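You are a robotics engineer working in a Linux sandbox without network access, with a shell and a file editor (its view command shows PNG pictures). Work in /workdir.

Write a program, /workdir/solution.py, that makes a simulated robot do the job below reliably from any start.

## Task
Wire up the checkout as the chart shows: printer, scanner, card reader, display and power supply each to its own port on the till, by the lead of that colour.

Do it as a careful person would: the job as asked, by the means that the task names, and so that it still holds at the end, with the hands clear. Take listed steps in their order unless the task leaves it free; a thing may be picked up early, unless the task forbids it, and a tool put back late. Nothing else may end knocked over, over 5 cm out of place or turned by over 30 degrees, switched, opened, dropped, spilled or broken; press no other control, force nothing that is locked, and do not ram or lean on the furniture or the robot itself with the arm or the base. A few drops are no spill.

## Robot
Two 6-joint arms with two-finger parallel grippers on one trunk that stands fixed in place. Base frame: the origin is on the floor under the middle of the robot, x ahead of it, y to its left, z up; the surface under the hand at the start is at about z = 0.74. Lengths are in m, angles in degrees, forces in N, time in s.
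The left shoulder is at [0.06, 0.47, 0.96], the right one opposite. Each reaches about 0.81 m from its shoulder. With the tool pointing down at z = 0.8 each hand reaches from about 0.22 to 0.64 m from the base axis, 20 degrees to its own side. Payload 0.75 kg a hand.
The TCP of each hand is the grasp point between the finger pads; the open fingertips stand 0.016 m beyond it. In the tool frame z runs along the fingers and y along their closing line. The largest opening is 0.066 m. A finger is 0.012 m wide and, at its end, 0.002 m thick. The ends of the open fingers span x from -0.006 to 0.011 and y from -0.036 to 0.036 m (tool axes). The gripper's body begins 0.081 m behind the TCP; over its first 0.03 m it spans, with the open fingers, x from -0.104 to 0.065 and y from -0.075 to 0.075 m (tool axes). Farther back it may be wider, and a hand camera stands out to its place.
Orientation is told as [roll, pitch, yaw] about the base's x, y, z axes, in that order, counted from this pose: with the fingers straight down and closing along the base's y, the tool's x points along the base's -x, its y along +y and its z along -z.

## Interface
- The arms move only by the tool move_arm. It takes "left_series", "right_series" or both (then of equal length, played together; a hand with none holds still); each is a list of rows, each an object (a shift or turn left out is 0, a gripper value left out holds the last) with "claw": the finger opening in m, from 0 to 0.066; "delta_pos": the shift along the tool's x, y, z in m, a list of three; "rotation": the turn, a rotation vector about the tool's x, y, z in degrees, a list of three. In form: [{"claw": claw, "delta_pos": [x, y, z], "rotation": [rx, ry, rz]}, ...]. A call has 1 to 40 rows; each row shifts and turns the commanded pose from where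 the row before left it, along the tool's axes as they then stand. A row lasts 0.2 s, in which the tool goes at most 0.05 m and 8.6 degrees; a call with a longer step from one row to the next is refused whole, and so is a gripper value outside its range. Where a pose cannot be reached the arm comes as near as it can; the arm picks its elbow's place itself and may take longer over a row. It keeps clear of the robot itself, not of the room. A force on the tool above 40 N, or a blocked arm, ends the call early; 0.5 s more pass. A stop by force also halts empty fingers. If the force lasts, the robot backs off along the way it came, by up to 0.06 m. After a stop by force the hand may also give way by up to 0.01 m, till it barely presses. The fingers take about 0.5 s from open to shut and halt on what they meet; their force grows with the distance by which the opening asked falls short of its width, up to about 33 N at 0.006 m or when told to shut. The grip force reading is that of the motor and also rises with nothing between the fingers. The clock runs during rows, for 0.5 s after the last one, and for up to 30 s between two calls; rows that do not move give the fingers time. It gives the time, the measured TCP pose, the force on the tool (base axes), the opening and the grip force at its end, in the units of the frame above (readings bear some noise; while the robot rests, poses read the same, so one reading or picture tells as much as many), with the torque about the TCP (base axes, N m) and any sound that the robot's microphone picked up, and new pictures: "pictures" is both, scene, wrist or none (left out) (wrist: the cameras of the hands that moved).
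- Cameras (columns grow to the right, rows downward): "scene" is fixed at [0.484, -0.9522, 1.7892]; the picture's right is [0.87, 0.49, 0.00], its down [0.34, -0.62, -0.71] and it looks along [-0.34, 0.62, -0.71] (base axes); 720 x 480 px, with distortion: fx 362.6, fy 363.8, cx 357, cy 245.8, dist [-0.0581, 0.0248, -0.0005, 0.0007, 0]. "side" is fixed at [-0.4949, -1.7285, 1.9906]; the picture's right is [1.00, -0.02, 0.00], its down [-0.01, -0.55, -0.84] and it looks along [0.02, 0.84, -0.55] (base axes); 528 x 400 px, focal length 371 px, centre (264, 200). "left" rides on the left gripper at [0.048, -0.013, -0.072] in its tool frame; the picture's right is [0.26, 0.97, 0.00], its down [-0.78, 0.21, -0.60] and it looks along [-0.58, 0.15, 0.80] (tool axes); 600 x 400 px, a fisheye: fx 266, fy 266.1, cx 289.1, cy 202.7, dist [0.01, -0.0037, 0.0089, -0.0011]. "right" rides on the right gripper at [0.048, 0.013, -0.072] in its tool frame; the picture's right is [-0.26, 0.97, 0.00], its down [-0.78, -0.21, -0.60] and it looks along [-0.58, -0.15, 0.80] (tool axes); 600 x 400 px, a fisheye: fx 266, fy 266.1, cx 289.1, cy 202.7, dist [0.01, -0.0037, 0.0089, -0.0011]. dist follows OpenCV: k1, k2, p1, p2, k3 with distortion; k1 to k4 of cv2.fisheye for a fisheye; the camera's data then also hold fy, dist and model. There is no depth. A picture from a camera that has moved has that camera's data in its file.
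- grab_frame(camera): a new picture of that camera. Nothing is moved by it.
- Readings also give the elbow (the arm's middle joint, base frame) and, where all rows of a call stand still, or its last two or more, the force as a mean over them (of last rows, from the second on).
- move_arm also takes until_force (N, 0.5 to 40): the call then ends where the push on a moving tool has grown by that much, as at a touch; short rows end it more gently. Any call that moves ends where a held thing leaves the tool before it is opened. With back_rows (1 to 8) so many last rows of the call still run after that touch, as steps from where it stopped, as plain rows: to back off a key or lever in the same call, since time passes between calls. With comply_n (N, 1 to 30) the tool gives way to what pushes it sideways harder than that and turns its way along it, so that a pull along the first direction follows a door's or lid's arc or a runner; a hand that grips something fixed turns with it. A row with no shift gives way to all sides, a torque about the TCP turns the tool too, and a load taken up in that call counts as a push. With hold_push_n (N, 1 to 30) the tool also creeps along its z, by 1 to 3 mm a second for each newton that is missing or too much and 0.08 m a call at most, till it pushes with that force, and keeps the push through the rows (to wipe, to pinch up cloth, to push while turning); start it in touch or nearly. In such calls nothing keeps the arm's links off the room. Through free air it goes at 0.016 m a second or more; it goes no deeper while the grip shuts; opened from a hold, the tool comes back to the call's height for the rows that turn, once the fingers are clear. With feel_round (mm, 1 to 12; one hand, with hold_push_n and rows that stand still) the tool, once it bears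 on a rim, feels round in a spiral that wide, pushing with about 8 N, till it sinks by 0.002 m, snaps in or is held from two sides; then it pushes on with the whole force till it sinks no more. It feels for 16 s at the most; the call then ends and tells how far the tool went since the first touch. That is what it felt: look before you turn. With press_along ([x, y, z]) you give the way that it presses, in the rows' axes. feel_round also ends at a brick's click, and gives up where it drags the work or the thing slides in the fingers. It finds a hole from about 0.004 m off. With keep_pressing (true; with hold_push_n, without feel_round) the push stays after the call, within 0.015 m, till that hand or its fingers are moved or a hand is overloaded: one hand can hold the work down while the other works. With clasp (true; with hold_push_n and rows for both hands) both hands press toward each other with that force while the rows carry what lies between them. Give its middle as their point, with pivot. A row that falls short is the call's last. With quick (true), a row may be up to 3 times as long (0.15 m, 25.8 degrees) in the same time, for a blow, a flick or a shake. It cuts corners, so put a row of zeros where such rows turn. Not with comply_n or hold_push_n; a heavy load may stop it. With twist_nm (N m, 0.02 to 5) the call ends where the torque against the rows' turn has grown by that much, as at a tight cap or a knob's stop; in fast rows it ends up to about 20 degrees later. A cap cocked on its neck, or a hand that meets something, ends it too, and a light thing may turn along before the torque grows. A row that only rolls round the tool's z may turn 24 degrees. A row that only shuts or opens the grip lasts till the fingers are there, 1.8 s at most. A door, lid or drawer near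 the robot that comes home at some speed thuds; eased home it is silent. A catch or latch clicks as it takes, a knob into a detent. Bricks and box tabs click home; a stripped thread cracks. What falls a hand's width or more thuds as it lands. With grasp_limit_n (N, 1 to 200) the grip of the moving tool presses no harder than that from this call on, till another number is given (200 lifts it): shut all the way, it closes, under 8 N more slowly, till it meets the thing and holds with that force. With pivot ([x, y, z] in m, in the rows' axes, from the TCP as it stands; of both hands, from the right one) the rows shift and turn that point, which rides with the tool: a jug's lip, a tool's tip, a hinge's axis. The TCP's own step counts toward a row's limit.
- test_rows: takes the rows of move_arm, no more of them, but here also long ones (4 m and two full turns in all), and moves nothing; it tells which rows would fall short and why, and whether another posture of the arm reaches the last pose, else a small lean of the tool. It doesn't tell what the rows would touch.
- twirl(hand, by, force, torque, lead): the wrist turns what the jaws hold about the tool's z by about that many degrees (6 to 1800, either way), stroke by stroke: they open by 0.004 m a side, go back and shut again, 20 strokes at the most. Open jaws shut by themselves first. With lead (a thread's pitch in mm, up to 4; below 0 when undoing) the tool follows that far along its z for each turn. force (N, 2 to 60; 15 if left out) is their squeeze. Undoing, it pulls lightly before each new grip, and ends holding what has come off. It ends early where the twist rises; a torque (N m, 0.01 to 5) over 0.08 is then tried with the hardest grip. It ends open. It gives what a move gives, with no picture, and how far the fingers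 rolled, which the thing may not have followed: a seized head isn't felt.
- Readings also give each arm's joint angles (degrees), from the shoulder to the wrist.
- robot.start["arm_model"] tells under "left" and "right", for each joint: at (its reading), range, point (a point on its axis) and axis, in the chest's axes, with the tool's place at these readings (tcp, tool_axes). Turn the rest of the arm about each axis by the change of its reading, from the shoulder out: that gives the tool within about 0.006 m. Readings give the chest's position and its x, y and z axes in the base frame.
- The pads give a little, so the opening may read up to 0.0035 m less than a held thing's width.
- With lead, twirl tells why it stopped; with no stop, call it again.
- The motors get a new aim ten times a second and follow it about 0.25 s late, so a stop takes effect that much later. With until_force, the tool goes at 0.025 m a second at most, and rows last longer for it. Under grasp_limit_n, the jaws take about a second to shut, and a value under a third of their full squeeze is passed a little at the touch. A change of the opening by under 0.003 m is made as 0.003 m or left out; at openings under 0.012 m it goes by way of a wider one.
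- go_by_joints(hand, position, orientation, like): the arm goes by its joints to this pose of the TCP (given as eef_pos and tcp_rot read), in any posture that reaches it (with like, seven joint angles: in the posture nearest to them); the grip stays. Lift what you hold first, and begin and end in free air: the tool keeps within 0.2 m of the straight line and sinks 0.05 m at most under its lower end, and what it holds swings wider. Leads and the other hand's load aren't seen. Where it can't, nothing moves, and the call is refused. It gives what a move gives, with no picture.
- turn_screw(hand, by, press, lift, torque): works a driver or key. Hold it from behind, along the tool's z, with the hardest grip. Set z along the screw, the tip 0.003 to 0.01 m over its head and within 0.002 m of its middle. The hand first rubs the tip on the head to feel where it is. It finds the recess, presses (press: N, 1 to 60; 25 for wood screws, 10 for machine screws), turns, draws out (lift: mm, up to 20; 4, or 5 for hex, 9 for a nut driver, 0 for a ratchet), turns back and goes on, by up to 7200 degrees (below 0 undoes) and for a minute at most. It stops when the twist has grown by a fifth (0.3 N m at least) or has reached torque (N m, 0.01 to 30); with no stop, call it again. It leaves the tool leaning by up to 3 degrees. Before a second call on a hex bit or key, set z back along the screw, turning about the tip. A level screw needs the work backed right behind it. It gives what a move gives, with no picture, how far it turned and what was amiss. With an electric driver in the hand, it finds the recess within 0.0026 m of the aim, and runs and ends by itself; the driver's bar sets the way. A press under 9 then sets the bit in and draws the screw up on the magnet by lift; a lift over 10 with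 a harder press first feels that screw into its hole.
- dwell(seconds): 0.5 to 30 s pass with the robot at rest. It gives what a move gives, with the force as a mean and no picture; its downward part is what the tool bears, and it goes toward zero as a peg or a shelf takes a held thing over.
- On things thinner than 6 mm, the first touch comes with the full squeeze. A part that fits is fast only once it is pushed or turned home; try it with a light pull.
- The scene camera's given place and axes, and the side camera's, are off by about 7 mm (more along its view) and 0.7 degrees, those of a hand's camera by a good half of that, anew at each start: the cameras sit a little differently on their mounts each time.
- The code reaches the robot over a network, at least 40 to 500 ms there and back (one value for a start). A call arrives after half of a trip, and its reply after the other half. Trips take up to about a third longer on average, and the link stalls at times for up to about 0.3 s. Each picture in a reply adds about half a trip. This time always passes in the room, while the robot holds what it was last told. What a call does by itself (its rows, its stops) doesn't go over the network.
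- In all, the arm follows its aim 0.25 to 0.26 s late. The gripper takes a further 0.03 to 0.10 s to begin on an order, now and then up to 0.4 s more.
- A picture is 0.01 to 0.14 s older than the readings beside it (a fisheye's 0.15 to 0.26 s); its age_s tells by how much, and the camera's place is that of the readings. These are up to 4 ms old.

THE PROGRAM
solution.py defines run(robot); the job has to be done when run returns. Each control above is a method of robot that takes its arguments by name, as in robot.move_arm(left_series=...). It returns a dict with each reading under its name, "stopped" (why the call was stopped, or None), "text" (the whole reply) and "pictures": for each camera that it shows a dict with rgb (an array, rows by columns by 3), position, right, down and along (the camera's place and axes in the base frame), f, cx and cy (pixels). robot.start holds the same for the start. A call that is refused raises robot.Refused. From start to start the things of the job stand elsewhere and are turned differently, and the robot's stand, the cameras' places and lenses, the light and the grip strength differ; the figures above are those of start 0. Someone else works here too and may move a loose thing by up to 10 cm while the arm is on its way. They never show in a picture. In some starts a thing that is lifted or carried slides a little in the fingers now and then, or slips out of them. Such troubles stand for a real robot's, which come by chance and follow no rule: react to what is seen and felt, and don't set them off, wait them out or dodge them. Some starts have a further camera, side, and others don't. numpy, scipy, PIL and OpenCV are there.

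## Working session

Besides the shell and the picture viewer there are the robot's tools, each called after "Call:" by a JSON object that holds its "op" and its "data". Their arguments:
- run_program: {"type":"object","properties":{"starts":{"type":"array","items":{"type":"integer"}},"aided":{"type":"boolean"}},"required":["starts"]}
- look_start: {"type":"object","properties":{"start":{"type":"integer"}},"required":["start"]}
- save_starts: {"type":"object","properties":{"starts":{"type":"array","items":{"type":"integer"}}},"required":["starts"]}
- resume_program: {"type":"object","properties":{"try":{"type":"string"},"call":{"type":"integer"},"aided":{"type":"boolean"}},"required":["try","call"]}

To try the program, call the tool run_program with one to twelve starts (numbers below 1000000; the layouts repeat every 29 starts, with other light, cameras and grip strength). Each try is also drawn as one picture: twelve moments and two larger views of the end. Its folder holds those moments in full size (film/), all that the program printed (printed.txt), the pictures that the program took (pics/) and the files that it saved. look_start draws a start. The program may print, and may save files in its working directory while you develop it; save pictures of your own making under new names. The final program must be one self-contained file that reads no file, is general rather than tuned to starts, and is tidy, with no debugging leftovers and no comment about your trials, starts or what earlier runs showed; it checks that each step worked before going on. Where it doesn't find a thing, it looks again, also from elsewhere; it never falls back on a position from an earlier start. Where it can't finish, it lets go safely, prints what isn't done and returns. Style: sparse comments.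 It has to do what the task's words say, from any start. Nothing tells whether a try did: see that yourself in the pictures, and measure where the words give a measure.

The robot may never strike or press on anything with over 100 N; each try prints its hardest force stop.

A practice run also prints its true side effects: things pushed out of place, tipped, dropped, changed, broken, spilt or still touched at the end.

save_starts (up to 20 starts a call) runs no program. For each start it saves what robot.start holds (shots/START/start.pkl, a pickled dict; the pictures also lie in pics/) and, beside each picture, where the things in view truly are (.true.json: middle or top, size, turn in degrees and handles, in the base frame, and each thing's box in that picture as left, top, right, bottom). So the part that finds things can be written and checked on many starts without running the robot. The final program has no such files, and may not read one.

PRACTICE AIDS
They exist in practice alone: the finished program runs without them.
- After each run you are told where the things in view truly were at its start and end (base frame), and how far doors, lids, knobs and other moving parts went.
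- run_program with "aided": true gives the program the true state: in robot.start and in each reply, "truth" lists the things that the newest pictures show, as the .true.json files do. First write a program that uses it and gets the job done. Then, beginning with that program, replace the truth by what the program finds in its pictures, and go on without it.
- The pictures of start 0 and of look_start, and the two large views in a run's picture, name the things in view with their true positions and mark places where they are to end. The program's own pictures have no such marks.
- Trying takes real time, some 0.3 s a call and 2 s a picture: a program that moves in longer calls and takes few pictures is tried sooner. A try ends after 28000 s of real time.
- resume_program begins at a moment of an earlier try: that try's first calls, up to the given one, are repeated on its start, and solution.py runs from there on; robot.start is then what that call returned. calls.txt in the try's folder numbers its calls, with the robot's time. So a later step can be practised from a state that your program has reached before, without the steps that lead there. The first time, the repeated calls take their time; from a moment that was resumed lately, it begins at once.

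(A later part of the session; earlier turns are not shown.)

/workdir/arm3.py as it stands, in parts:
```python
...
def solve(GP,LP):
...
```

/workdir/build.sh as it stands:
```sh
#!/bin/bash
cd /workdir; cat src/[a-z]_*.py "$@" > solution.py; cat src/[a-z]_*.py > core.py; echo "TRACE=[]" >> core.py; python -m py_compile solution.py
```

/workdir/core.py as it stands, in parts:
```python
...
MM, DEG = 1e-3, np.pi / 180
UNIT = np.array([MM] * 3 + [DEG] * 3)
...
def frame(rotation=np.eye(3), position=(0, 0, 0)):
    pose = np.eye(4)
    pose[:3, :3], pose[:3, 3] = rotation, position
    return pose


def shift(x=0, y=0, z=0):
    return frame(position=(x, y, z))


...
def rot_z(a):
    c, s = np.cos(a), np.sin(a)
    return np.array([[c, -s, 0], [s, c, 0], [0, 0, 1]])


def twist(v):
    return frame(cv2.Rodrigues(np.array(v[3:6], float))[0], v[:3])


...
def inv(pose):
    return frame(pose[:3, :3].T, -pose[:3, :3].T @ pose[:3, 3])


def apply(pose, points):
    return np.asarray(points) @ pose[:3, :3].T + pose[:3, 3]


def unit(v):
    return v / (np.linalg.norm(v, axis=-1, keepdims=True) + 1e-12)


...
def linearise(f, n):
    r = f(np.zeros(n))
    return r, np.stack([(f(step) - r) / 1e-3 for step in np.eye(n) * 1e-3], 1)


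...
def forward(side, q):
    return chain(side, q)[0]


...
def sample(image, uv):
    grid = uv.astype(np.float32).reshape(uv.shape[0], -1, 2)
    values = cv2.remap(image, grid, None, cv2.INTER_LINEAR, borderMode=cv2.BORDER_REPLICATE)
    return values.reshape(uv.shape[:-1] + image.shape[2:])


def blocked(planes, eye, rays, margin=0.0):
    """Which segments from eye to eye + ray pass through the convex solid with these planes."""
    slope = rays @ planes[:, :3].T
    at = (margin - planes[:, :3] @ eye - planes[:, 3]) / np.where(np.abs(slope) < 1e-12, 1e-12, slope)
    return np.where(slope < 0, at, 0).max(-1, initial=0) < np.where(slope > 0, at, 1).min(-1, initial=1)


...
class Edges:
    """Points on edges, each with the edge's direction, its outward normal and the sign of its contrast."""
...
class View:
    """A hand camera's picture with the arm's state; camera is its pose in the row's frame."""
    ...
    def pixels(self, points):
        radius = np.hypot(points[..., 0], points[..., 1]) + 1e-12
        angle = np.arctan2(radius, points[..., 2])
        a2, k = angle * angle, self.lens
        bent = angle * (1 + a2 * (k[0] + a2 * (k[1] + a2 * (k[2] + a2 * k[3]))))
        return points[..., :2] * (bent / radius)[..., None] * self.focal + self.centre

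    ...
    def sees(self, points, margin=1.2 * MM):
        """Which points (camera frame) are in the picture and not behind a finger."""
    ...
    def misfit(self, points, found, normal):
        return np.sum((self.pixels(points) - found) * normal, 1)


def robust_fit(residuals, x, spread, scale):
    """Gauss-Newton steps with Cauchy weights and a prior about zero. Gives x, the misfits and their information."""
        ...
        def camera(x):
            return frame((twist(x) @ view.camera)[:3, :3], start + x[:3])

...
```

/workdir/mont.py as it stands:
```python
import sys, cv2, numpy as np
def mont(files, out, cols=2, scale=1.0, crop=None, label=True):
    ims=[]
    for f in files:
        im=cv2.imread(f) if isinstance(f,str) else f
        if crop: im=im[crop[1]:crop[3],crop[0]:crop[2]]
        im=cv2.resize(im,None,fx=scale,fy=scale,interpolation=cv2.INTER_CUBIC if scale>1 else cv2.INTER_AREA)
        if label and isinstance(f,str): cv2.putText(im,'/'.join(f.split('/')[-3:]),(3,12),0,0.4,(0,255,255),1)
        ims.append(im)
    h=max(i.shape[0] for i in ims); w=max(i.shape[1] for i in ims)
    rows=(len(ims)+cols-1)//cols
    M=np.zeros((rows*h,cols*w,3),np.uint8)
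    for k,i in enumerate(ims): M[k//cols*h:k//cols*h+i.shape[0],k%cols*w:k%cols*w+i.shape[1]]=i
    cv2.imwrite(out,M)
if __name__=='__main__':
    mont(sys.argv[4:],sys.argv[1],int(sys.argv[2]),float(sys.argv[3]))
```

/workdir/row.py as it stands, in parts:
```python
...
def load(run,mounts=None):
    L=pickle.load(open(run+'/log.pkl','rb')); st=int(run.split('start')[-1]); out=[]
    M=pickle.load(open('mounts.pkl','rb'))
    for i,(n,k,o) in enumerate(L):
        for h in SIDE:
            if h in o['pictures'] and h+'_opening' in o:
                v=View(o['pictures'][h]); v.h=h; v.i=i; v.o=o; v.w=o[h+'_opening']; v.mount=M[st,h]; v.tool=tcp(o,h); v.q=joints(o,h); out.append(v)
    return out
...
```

View /workdir/v/a.png

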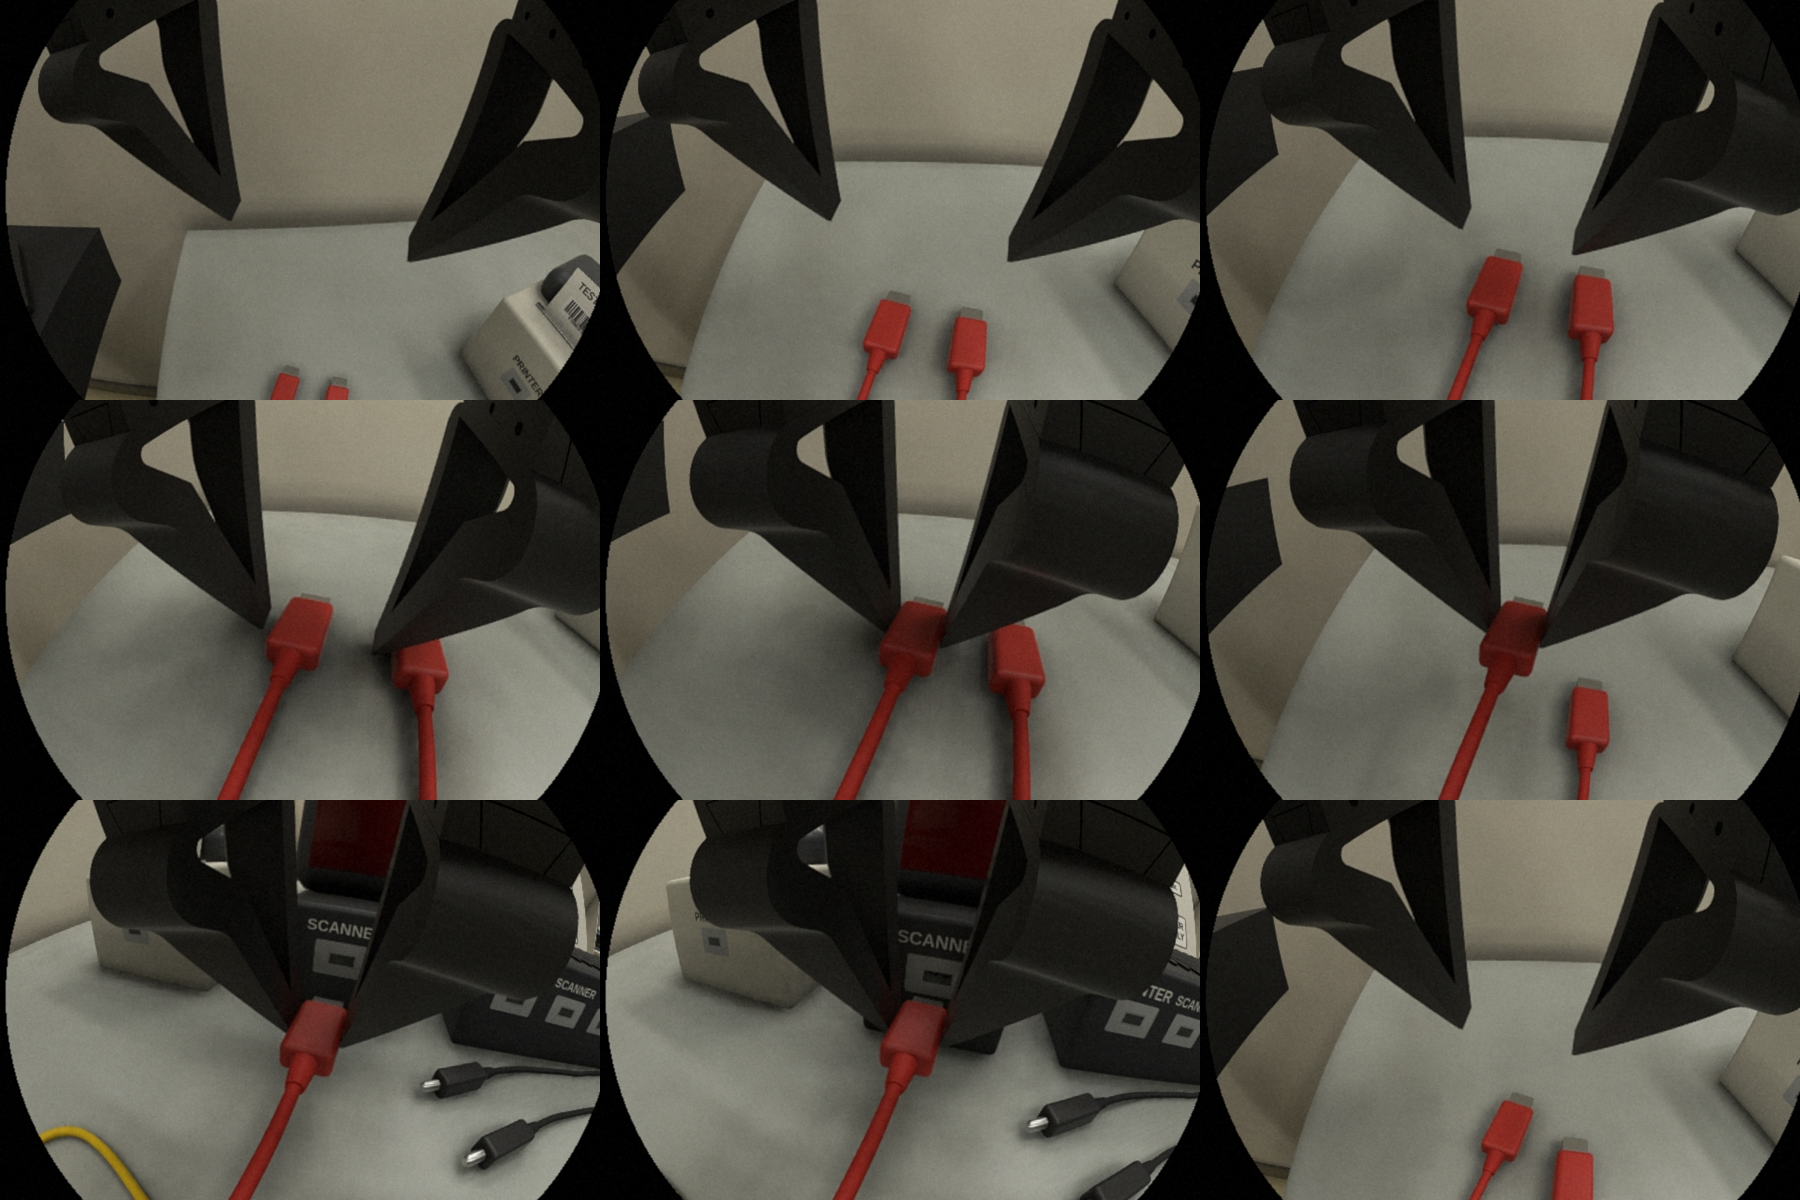

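```bash
cd /workdir; cat > s2.py <<'E'
from core import *
import pickle,sys
from mont import mont
st=42
L=pickle.load(open(f'runs/008_start{st}/log.pkl','rb')); T=pickle.load(open(f'runs/008_start{st}/trace.pkl','rb'))
ims=[]
for tag in ('low','lift','stand'):
  for t in T:
    if t[0]=='shot' and t[2]==tag:
        im=L[t[4]][2]['pictures'][t[3]]['rgb'][::-1,::-1,::-1]; y=235 if tag=='low' else 140
        ims.append(cv2.convertScaleAbs(im[y:y+160,245:375],alpha=1.5))
mont(ims,'v/a.png',5,2.7)
E
python s2.py
```

```text
(no output)
```

View /workdir/v/a.png

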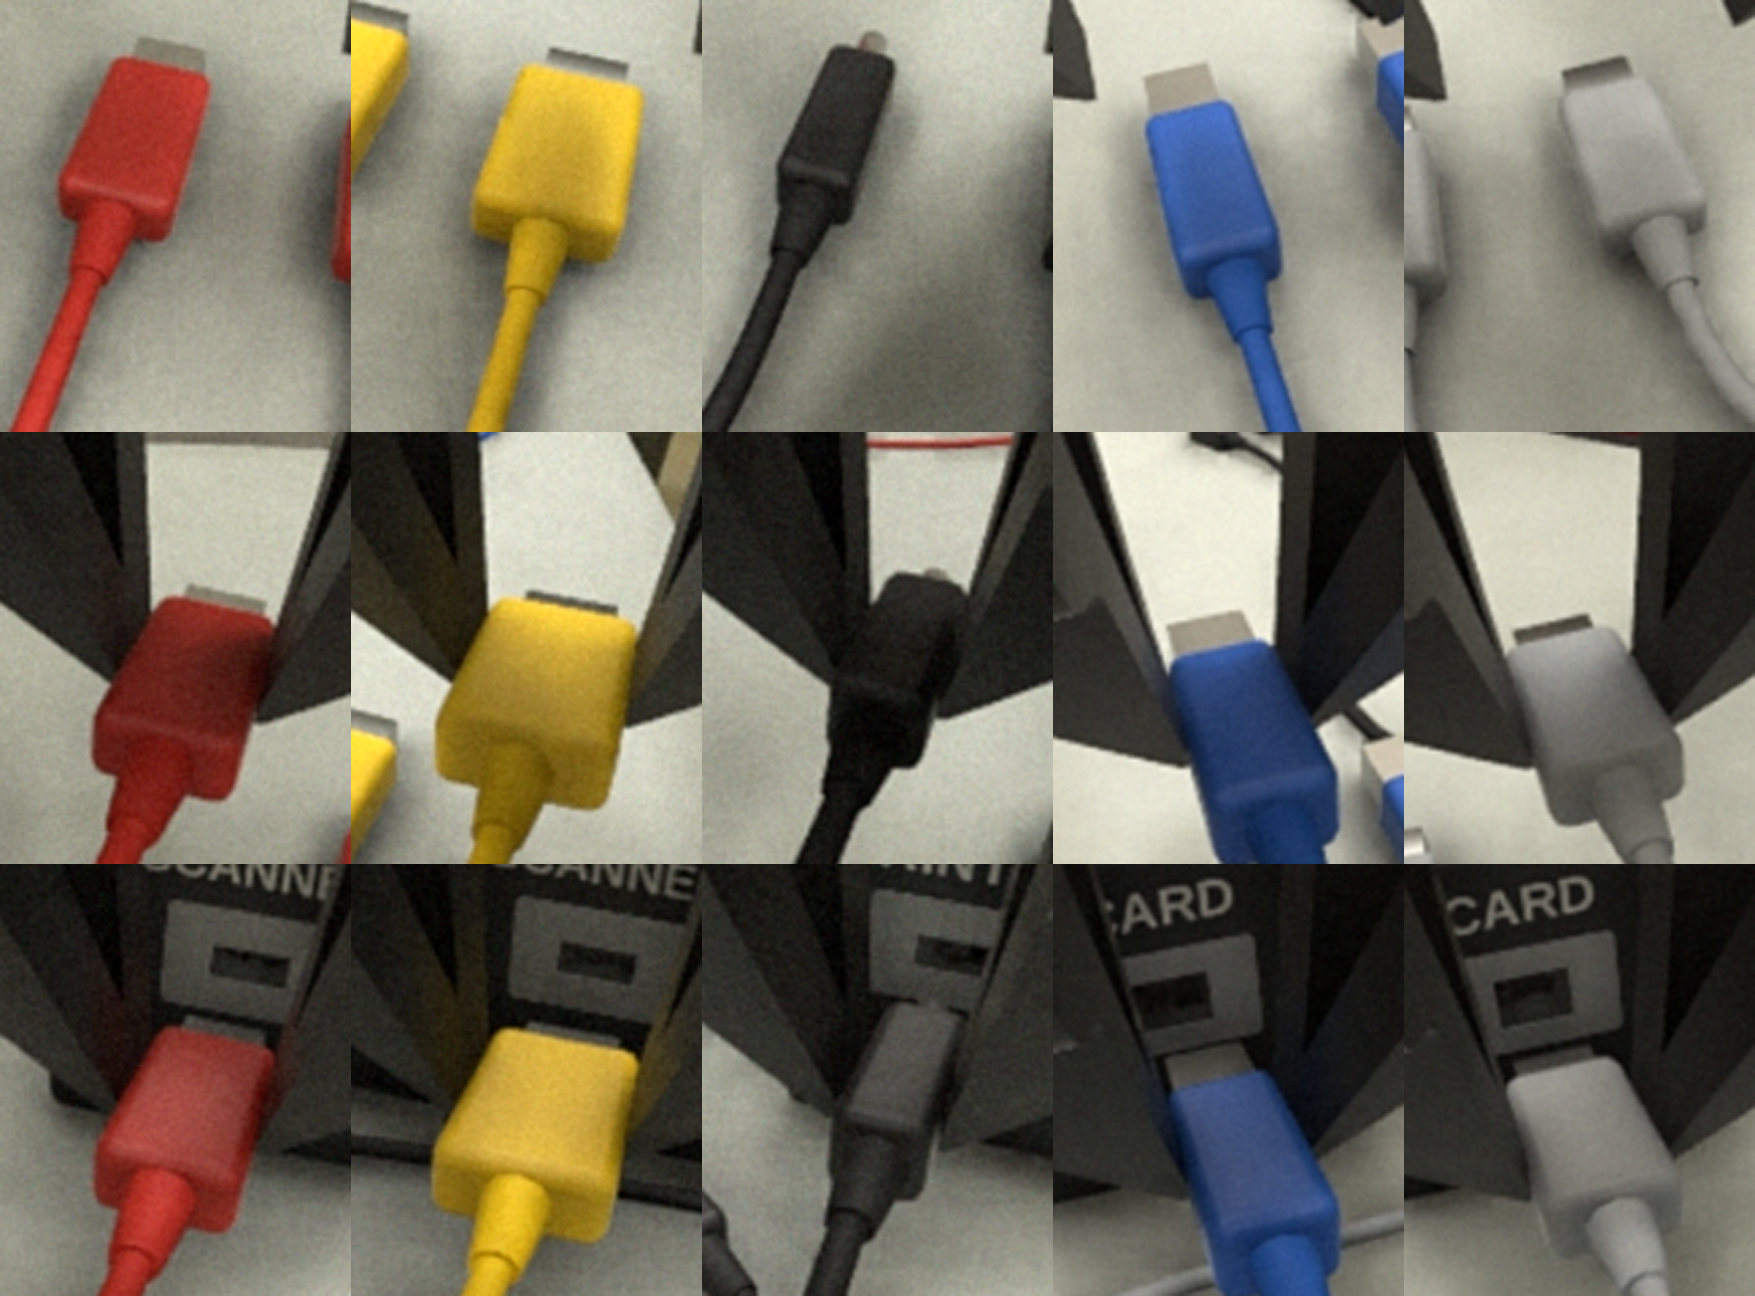

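```bash
cd /workdir; cat > s3.py <<'E'
from core import *
import pickle,sys
from mont import mont
ims=[]
for s in range(29):
    o=pickle.load(open(f'shots/{s}/start.pkl','rb')); ims.append(o['pictures']['right']['rgb'][::-1,::-1,::-1])
mont(ims,'v/a.png',6,0.5)
E
python s3.py
```

```text
(no output)
```

View /workdir/v/a.png

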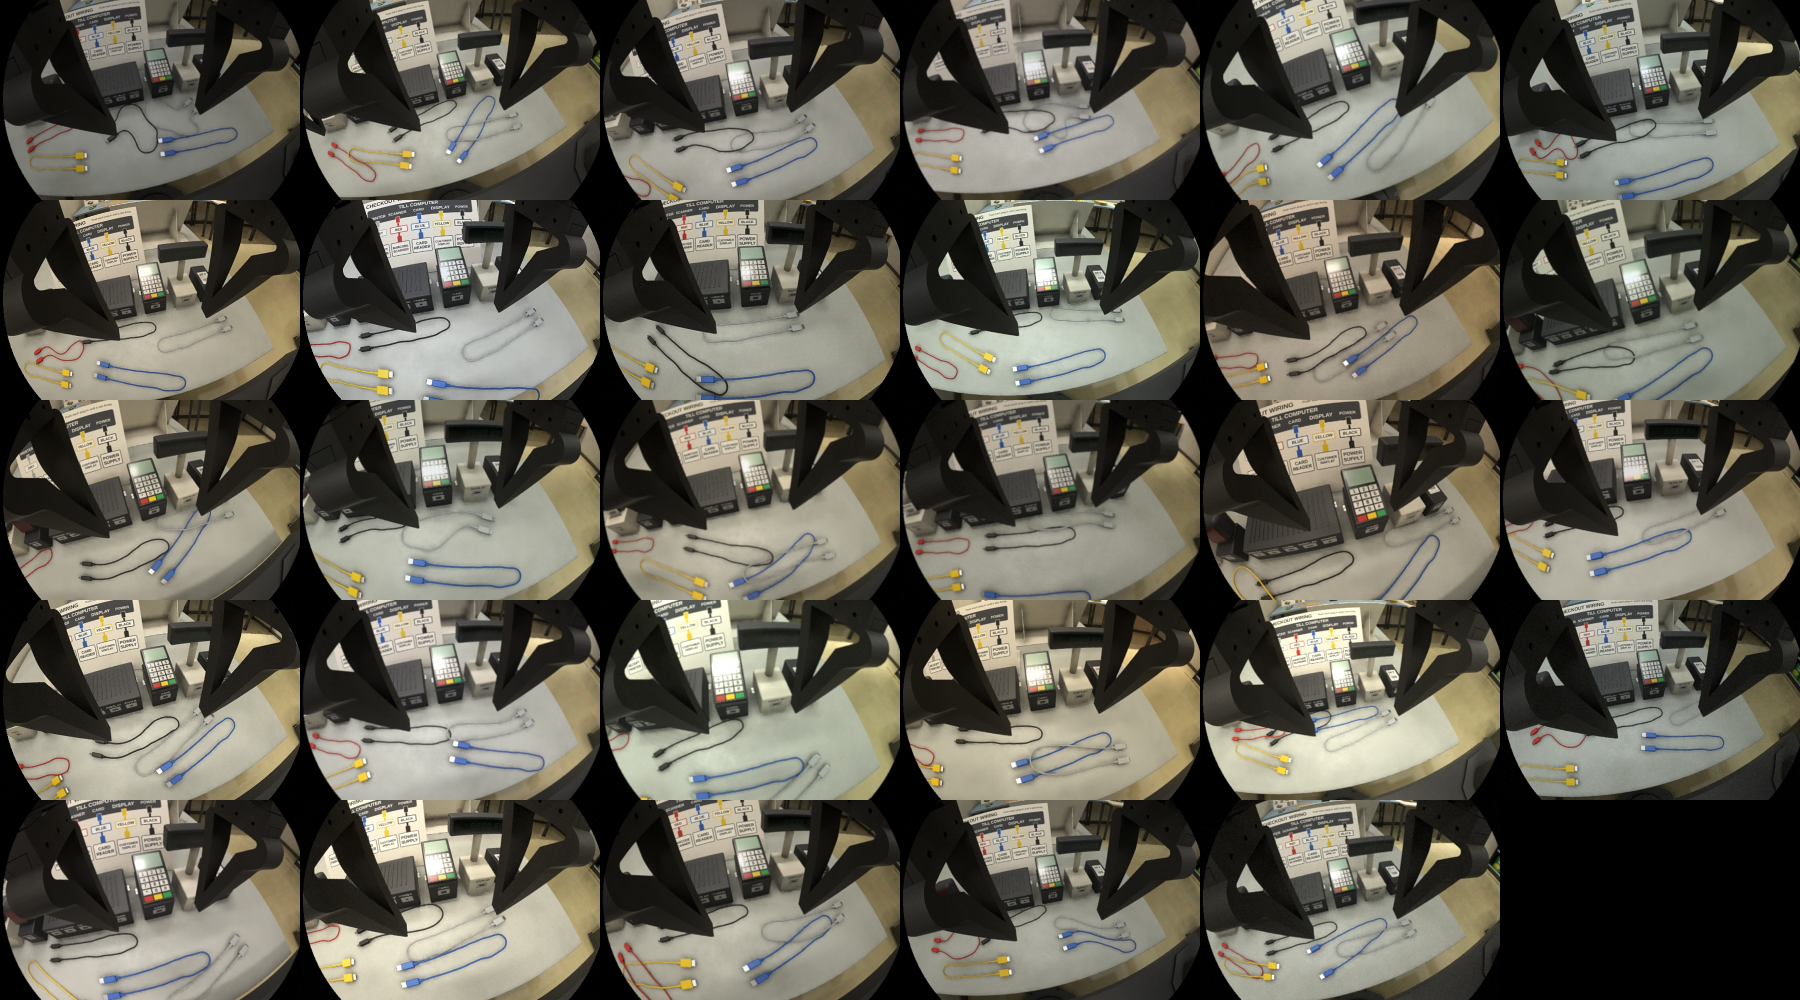

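```bash
cd /workdir; cat > src/c_zplug.py <<'E'


# ---- Plugs ----

# In mm: the body's length, half width, half height and corner radius; the nose's length, half width and
# half height; the strain relief's length and end radii. A plug's frame sits at the foot of its nose, x forward.
SHAPES = {'grey': (28, 8.5, 5, 1.5, 9, 6, 2.25, 12, 3.5, 2.3),
          'red': (28, 8.5, 5, 1.5, 9, 6, 2.25, 12, 3.5, 2.3),
          'blue': (28, 7.5, 6.5, 1.5, 13, 5.9, 4, 12, 3.5, 2.3),
          'yellow': (28, 10.5, 5.5, 1.5, 9, 7, 2.25, 12, 3.5, 2.3),
          'black': (28, 6, 6, 1.5, 10, 2.7, 2.7, 12, 3.5, 2.3)}


def box_planes(centre, half):
    return np.c_[np.vstack([np.eye(3), -np.eye(3)]), np.r_[-np.add(centre, half), np.subtract(centre, half)]]


def box_outline(centre, half, radius, eye, counts):
    """Rows of (point, direction, normal) on the outline of a rounded box as seen from eye."""
    inner, rows = np.subtract(half, radius), []
    for axis, along in enumerate(np.eye(3)):
        others = [k for k in range(3) if k != axis]
        for signs in ((1, 1), (1, -1), (-1, 1), (-1, -1)):
            middle = np.array(centre, float)
            middle[others] += inner[others] * signs
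            out = unit(np.cross(along, middle - eye))
            out *= np.sign(out[others] @ signs)
            if (out[others] * signs >= 0).all():
                rows += [(middle + radius * out + along * inner[axis] * ((2 * k + 1) / counts[axis] - 1) * 0.95, along, out)
                         for k in range(counts[axis])]
    return rows


class Shape:
    def __init__(self, colour, sizes):
        self.colour = colour
        self.length, self.half_width, self.half_height, self.radius, self.nose, *rest = np.array(sizes) * MM
        self.nose_half, self.relief, self.relief_radii = rest[:2], rest[2], rest[3:]
        self.centre, self.half = (-self.length / 2, 0, 0), np.array([self.length / 2, self.half_width, self.half_height])
        self.body = box_planes(self.centre, self.half)
        self.whole = box_planes((-0.018, 0, 0), self.half + [0.014, 0.002, 0.002])

    def outline(self, eye):
        """The plug's outline as seen from eye; the sign is -1 on the plastic and 0 on the metal."""
        body = box_outline(self.centre, self.half, self.radius, eye, (12, 8, 3))
        round_nose = self.nose_half[0] == self.nose_half[1]
        nose = box_outline((self.nose / 2, 0, 0), (self.nose / 2, *self.nose_half), 0.999 * self.nose_half[0] * round_nose,
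                           eye, (3, 1, 0) if round_nose else (4, 6, 1))
        relief = []
        for u in np.linspace(0.15, 0.85, 5):
            middle = np.array([-self.length - u * self.relief, 0, 0])
            out = unit(np.cross([1, 0, 0], middle - eye))
            relief += [(middle + s * out * np.interp(u, (0, 1), self.relief_radii), (1, 0, 0), s * out) for s in (1, -1)]
        edges = Edges([(*row, -1) for row in body + relief] + [(*row, 0) for row in nose])
        part = np.repeat([0, 1, 2], [len(body), len(relief), len(nose)])
        rays = edges.at - eye
        cone = box_planes((-self.length - self.relief, 0, 0), (self.relief, 3.6 * MM, 3 * MM))
        edges.clear = ~np.choose(part, [blocked(cone, eye, 2 * rays), blocked(self.body, eye, 2 * rays, 0.3 * MM),
                                        blocked(self.body, eye, 2 * rays, 0.1 * MM)])
        return edges
E
cat > pl1.py <<'E'
from core import *
import pickle,sys
from mont import mont
np.set_printoptions(precision=2,suppress=True,linewidth=200)
class FA: pass
def likeness(rgb,colour,white):
    c=rgb/white; r,g,b=c[...,0],c[...,1],c[...,2]; v=c.max(-1)+0.03
    x={'red':(r-np.maximum(g,b))/v/0.6,'yellow':(np.minimum(r,g)-b)/v/0.6,'blue':(b-r)/v/0.6,'black':(0.7-v)/0.4,'grey':(b-(g*.7+r*.3))/v/0.1}[colour]
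    return np.clip(x,0,1).astype(np.float32)
def white_of(v):
    p=v.rgb[::4,::4].reshape(-1,3); m=p.mean(1); p=p[(m>60)&(np.ptp(p,axis=1)<0.3*m)]
    return np.median(p,0)
def find(v,like,E,pose,reach,w):
    uv=v.pixels(apply(pose,E.at)); along=unit(v.pixels(apply(pose,E.at+1e-4*E.along))-uv); n=along[:,::-1]*[1,-1]
    sc=np.sum(n*(v.pixels(apply(pose,E.at+MM*E.out))-uv),1); n*=np.sign(sc)[:,None]
    st=np.arange(-reach-2,reach+2.01,.5); grid=uv[:,None,None]+st[:,None,None]*n[:,None,None]+[[-1],[0],[1]]*along[:,None,None]
    pr=sample(v.rgb,grid).mean(2); lk=sample(like,grid).mean(2)
    rise=np.linalg.norm(pr[:,2:]-pr[:,:-2],axis=-1)[:,2:-2]; drop=lk[:,:-8]-lk[:,8:]
    a,b,c=rise[:,:-2],rise[:,1:-1],rise[:,2:]; st=st[4:-4]
    s=((b>=a)&(b>=c))*b*np.where(E.sign[:,None]<0,np.clip(1-w+w*2*drop,0,1),1)
    k=np.argmax(s*np.exp(-.5*(st/reach)**2),1); i=np.arange(len(uv)); a,b,c=a[i,k],b[i,k],c[i,k]
    off=st[k]+.5*np.clip(.5*(a-c)/np.minimum(a-2*b+c,-1e-6),-1,1)
    return uv+off[:,None]*n,n,s[i,k]
W={'grey':0.3,'black':.7,'red':1,'blue':1,'yellow':1}
def track(v,like,sh,P,spread,reaches):
    x=np.zeros(6); C=inv(v.camera)
    for reach in reaches:
        T=C@P@twist(x*UNIT); E=sh.outline(inv(T)[:3,3]); uv,n,g=find(v,like,E,T,reach,W[sh.colour])
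        vis=E.clear&v.sees(apply(T,E.at),0.3*MM); use=vis&(g>4)
        if use.sum()<10: return None
        x,r,H=robust_fit(lambda x:v.misfit(apply(C@P@twist(x*UNIT),E.at[use]),uv[use],n[use]),x,spread,max(reach/8,.3))
    return P@twist(x*UNIT),(np.abs(r)<.7).sum(),vis.sum(),(E,uv,n,use),x
def coarse(v,like,sh,P,span=10):
    C=inv(v.camera); E=sh.outline(inv(C@P)[:3,3]); use=E.clear&v.sees(apply(C@P,E.at))
    if use.sum()<10: return P
    best=(-1e9,P); g=np.stack(np.meshgrid(np.arange(-span,span+.1,.7),np.arange(-span,span+.1,.7),[0]),-1).reshape(-1,1,3)*MM; d=np.linalg.norm((C@P)[:3,3])/266*1.3
    for a in (-4,-2,0,2,4):
        Q=P@shift(-.014)@frame(rot_z(a*DEG))@shift(.014); ui,uo=[v.pixels(apply(C@Q,E.at[use]+s*d*E.out[use]+g)) for s in (-1,1)]
        sc=(np.tanh(np.linalg.norm(sample(v.rgb,ui)-sample(v.rgb,uo),axis=-1)/30)+2*W[sh.colour]*(sample(like,ui)-sample(like,uo))*-E.sign[use]).sum(1)
        if sc.max()>best[0]: best=(sc.max(),Q@shift(*g[sc.argmax(),0]))
    return best[1]
def draw(v,sh,P,m=None,s=4,size=110):
    T=inv(v.camera)@P; E=sh.outline(inv(T)[:3,3]); c=v.pixels(apply(T,[-.016,0,0])); size=np.clip(14/np.linalg.norm(T[:3,3]),40,170); s=300/size
    A=np.array([[-s,0,150+s*c[0]],[0,-s,150+s*c[1]]]); im=cv2.warpAffine(v.rgb*1.3,A,(300,300),flags=cv2.INTER_CUBIC).clip(0,255).astype(np.uint8)[...,::-1].copy()
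    for u in v.pixels(apply(T,E.at[E.clear])): cv2.circle(im,tuple((A@np.r_[u,1]).round().astype(int).tolist()),1,(0,255,0),-1)
    return im
def views8(st):
    L=pickle.load(open(f'runs/008_start{st}/log.pkl','rb')); T=pickle.load(open(f'runs/008_start{st}/trace.pkl','rb')); cal=[t for t in T if t[0]=='cal'][0]
    for t in T:
        if t[0]!='shot': continue
        o=L[t[4]][2]; a=FA(); a.mount=cal[2][t[3]=='right'][2]; a.q=a.reading=None; a.opening=t[8]; a.pose=lambda:t[7]
        v=View(o['pictures'][t[3]],a); v.arm=FA(); v.arm.mount=a.mount; v.tag=t[2]; v.colour=t[1]; v.st=st; v.tool=t[7]
        v.truth=[(p['name'].split()[0],inv(cal[1])@frame(rot_z((p['yaw']+90)*DEG),p['centre']),p) for p in o['truth'] if p['name'].endswith('plug')]
        yield v
if __name__=='__main__':
  obs=[]
  for st in (29,30,41,42):
    for v in views8(st):
        if v.tag in ('shut','lift','high'): continue
        wh=white_of(v)
        for c,P,p in v.truth:
            sh=Shape(c,SHAPES[c]); P=P@shift(p['size'][2]/2-sh.nose); 
            if p['centre'][2]>0.7465 or p['tilt']<89 or np.linalg.norm(P[:3,3]-v.camera[:3,3])>0.19: continue
            P[2,3]=sh.half_height
            if not v.sees(apply(inv(v.camera)@P,[[0,0,0],[-.03,0,0]])).all(): continue
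            like=likeness(v.rgb,c,wh); r=track(v,like,sh,coarse(v,like,sh,P),np.array([3,3,.7,.5,.5,4.]),(4,3,2))
            if r and r[1]>0.45*r[2] and r[2]>35: obs.append([v,like,c,r[0]])
  print(len(obs)); S={c:np.array(SHAPES[c],float) for c in SHAPES}
  for c in S:
    O=[o for o in obs if o[2]==c]; S0=S[c].copy(); pri=np.array([2,.15,.3,1,2,.5,.5,.01,1,1])
    for it in range(6):
        sh=Shape(c,S[c]); A=np.diag(pri**-2.); b=A@(S[c]-S0); rr=[]
        for o in O:
            v,like,_,P=o; P=frame(rot_z(np.arctan2(P[1,0],P[0,0])),[P[0,3],P[1,3],sh.half_height]); sp=np.array([5,5,.7,.5,.5,5.]); q=track(v,like,sh,P,sp,(3,2))
            if not q: continue
            o[3]=q[0]; E,uv,n,use=q[3]; C=inv(v.camera); eye=inv(C@q[0])[:3,3]
            def f(z):
                s=S[c]+z[:10]
                if c=='black': s[6]=s[5]
                E2=Shape(c,s).outline(eye); return v.misfit(apply(C@shift(z=z[2]*MM)@P@twist((q[4]+z[10:])*UNIT),E2.at[use]),uv[use],n[use])
            try: r,J=linearise(f,16)
            except IndexError: continue
            w=1/(.3**2+r**2); H=J.T*w@J; g=J.T*w@r; H[10:,10:]+=np.diag(sp**-2); g[10:]+=q[4]/sp**2; K=H[:10,10:]@np.linalg.inv(H[10:,10:])
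            A+=(H[:10,:10]-K@H[10:,:10])*.05; b+=(g[:10]-K@g[10:])*.05; rr.append(r)
        S[c]=S[c]-np.linalg.solve(A,b)
        if c=='black': S[c][6]=S[c][5]
    print(c,len(O),S[c],np.median(np.abs(np.concatenate(rr))))
  ims=[]
  for c in S:
    O=[o for o in obs if o[2]==c]
    ims+=[draw(o[0],Shape(c,S[c]),o[3]) for o in [O[int(k)] for k in np.linspace(0,len(O)-1,6)]]
  mont(ims,'v/a.png',6)
E
./build.sh; time python pl1.py
```

```text
142
grey 19 [27.86  8.39  5.07  1.28  8.72  6.11  2.1  12.    3.92  2.29] 0.2996165529308731
red 26 [29.79  8.35  5.03  2.01  8.56  6.08  1.97 12.    4.23  2.54] 0.10232989061268906
blue 24 [29.86  7.47  6.56  2.25 11.43  5.96  3.96 12.    4.17  2.52] 0.0854502608531676
yellow 41 [29.83 10.37  5.54  2.2   7.95  7.05  2.23 12.    4.17  2.36] 0.1193704417086494
black 32 [29.69  5.85  5.96  2.1   9.84  2.69  2.69 12.    4.2   2.51] 0.09370826019130316
real	0m53.020s
user	0m51.665s
sys	0m0.586s
```

View /workdir/v/a.png

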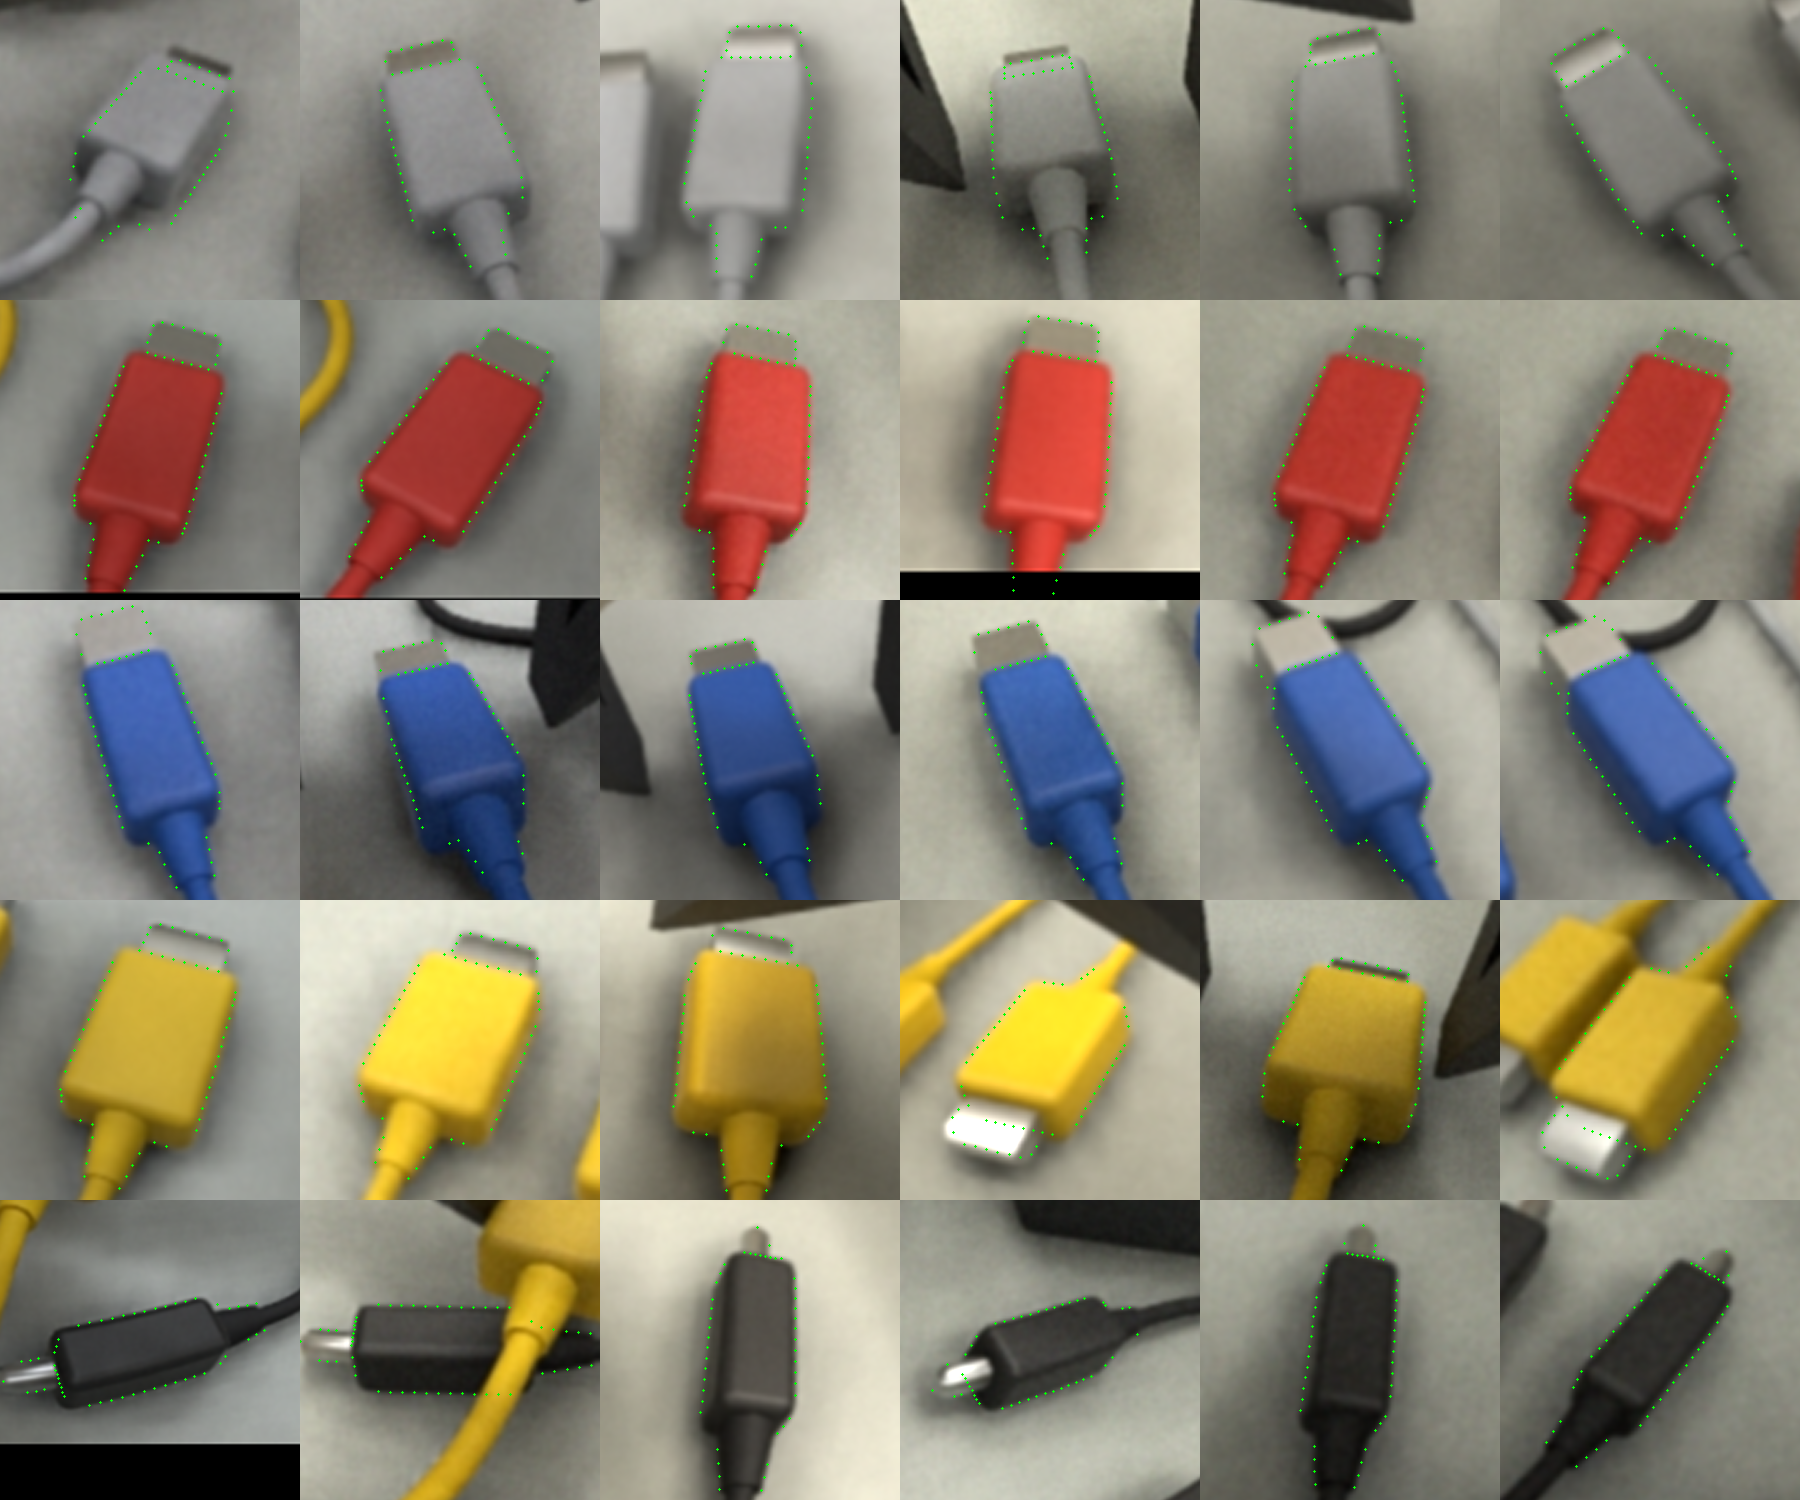

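```bash
cd /workdir; cat > pl2.py <<'E'
from pl1 import *
rows=[[],[],[],[]]
for st,tag in ((29,'hover'),(30,'low'),(41,'hover'),(42,'hover'),(29,'lift'),(41,'stand')):
    v=[v for v in views8(st) if v.colour=='grey' and v.tag==tag][0]
    y0=240 if tag in('hover','low') else 140
    c=cv2.GaussianBlur(v.rgb,(0,0),.8)[::-1,::-1][y0:y0+150,240:390]; l=np.log(c+2)
    rows[0].append((c*1.3).clip(0,255).astype(np.uint8)[...,::-1])
    for k,x in ((1,l[...,2]-l[...,1]),(2,l[...,0]-l[...,1])):
        rows[k].append(cv2.cvtColor((128+(x-np.median(x))*1200).clip(0,255).astype(np.uint8),cv2.COLOR_GRAY2BGR))
    g=l.mean(2); m=np.hypot(cv2.Sobel(g,-1,1,0),cv2.Sobel(g,-1,0,1)); rows[3].append(cv2.cvtColor((m*600).clip(0,255).astype(np.uint8),cv2.COLOR_GRAY2BGR))
mont(sum(rows,[]),'v/a.png',6,2)
E
python pl2.py
```

```text
(no output)
```

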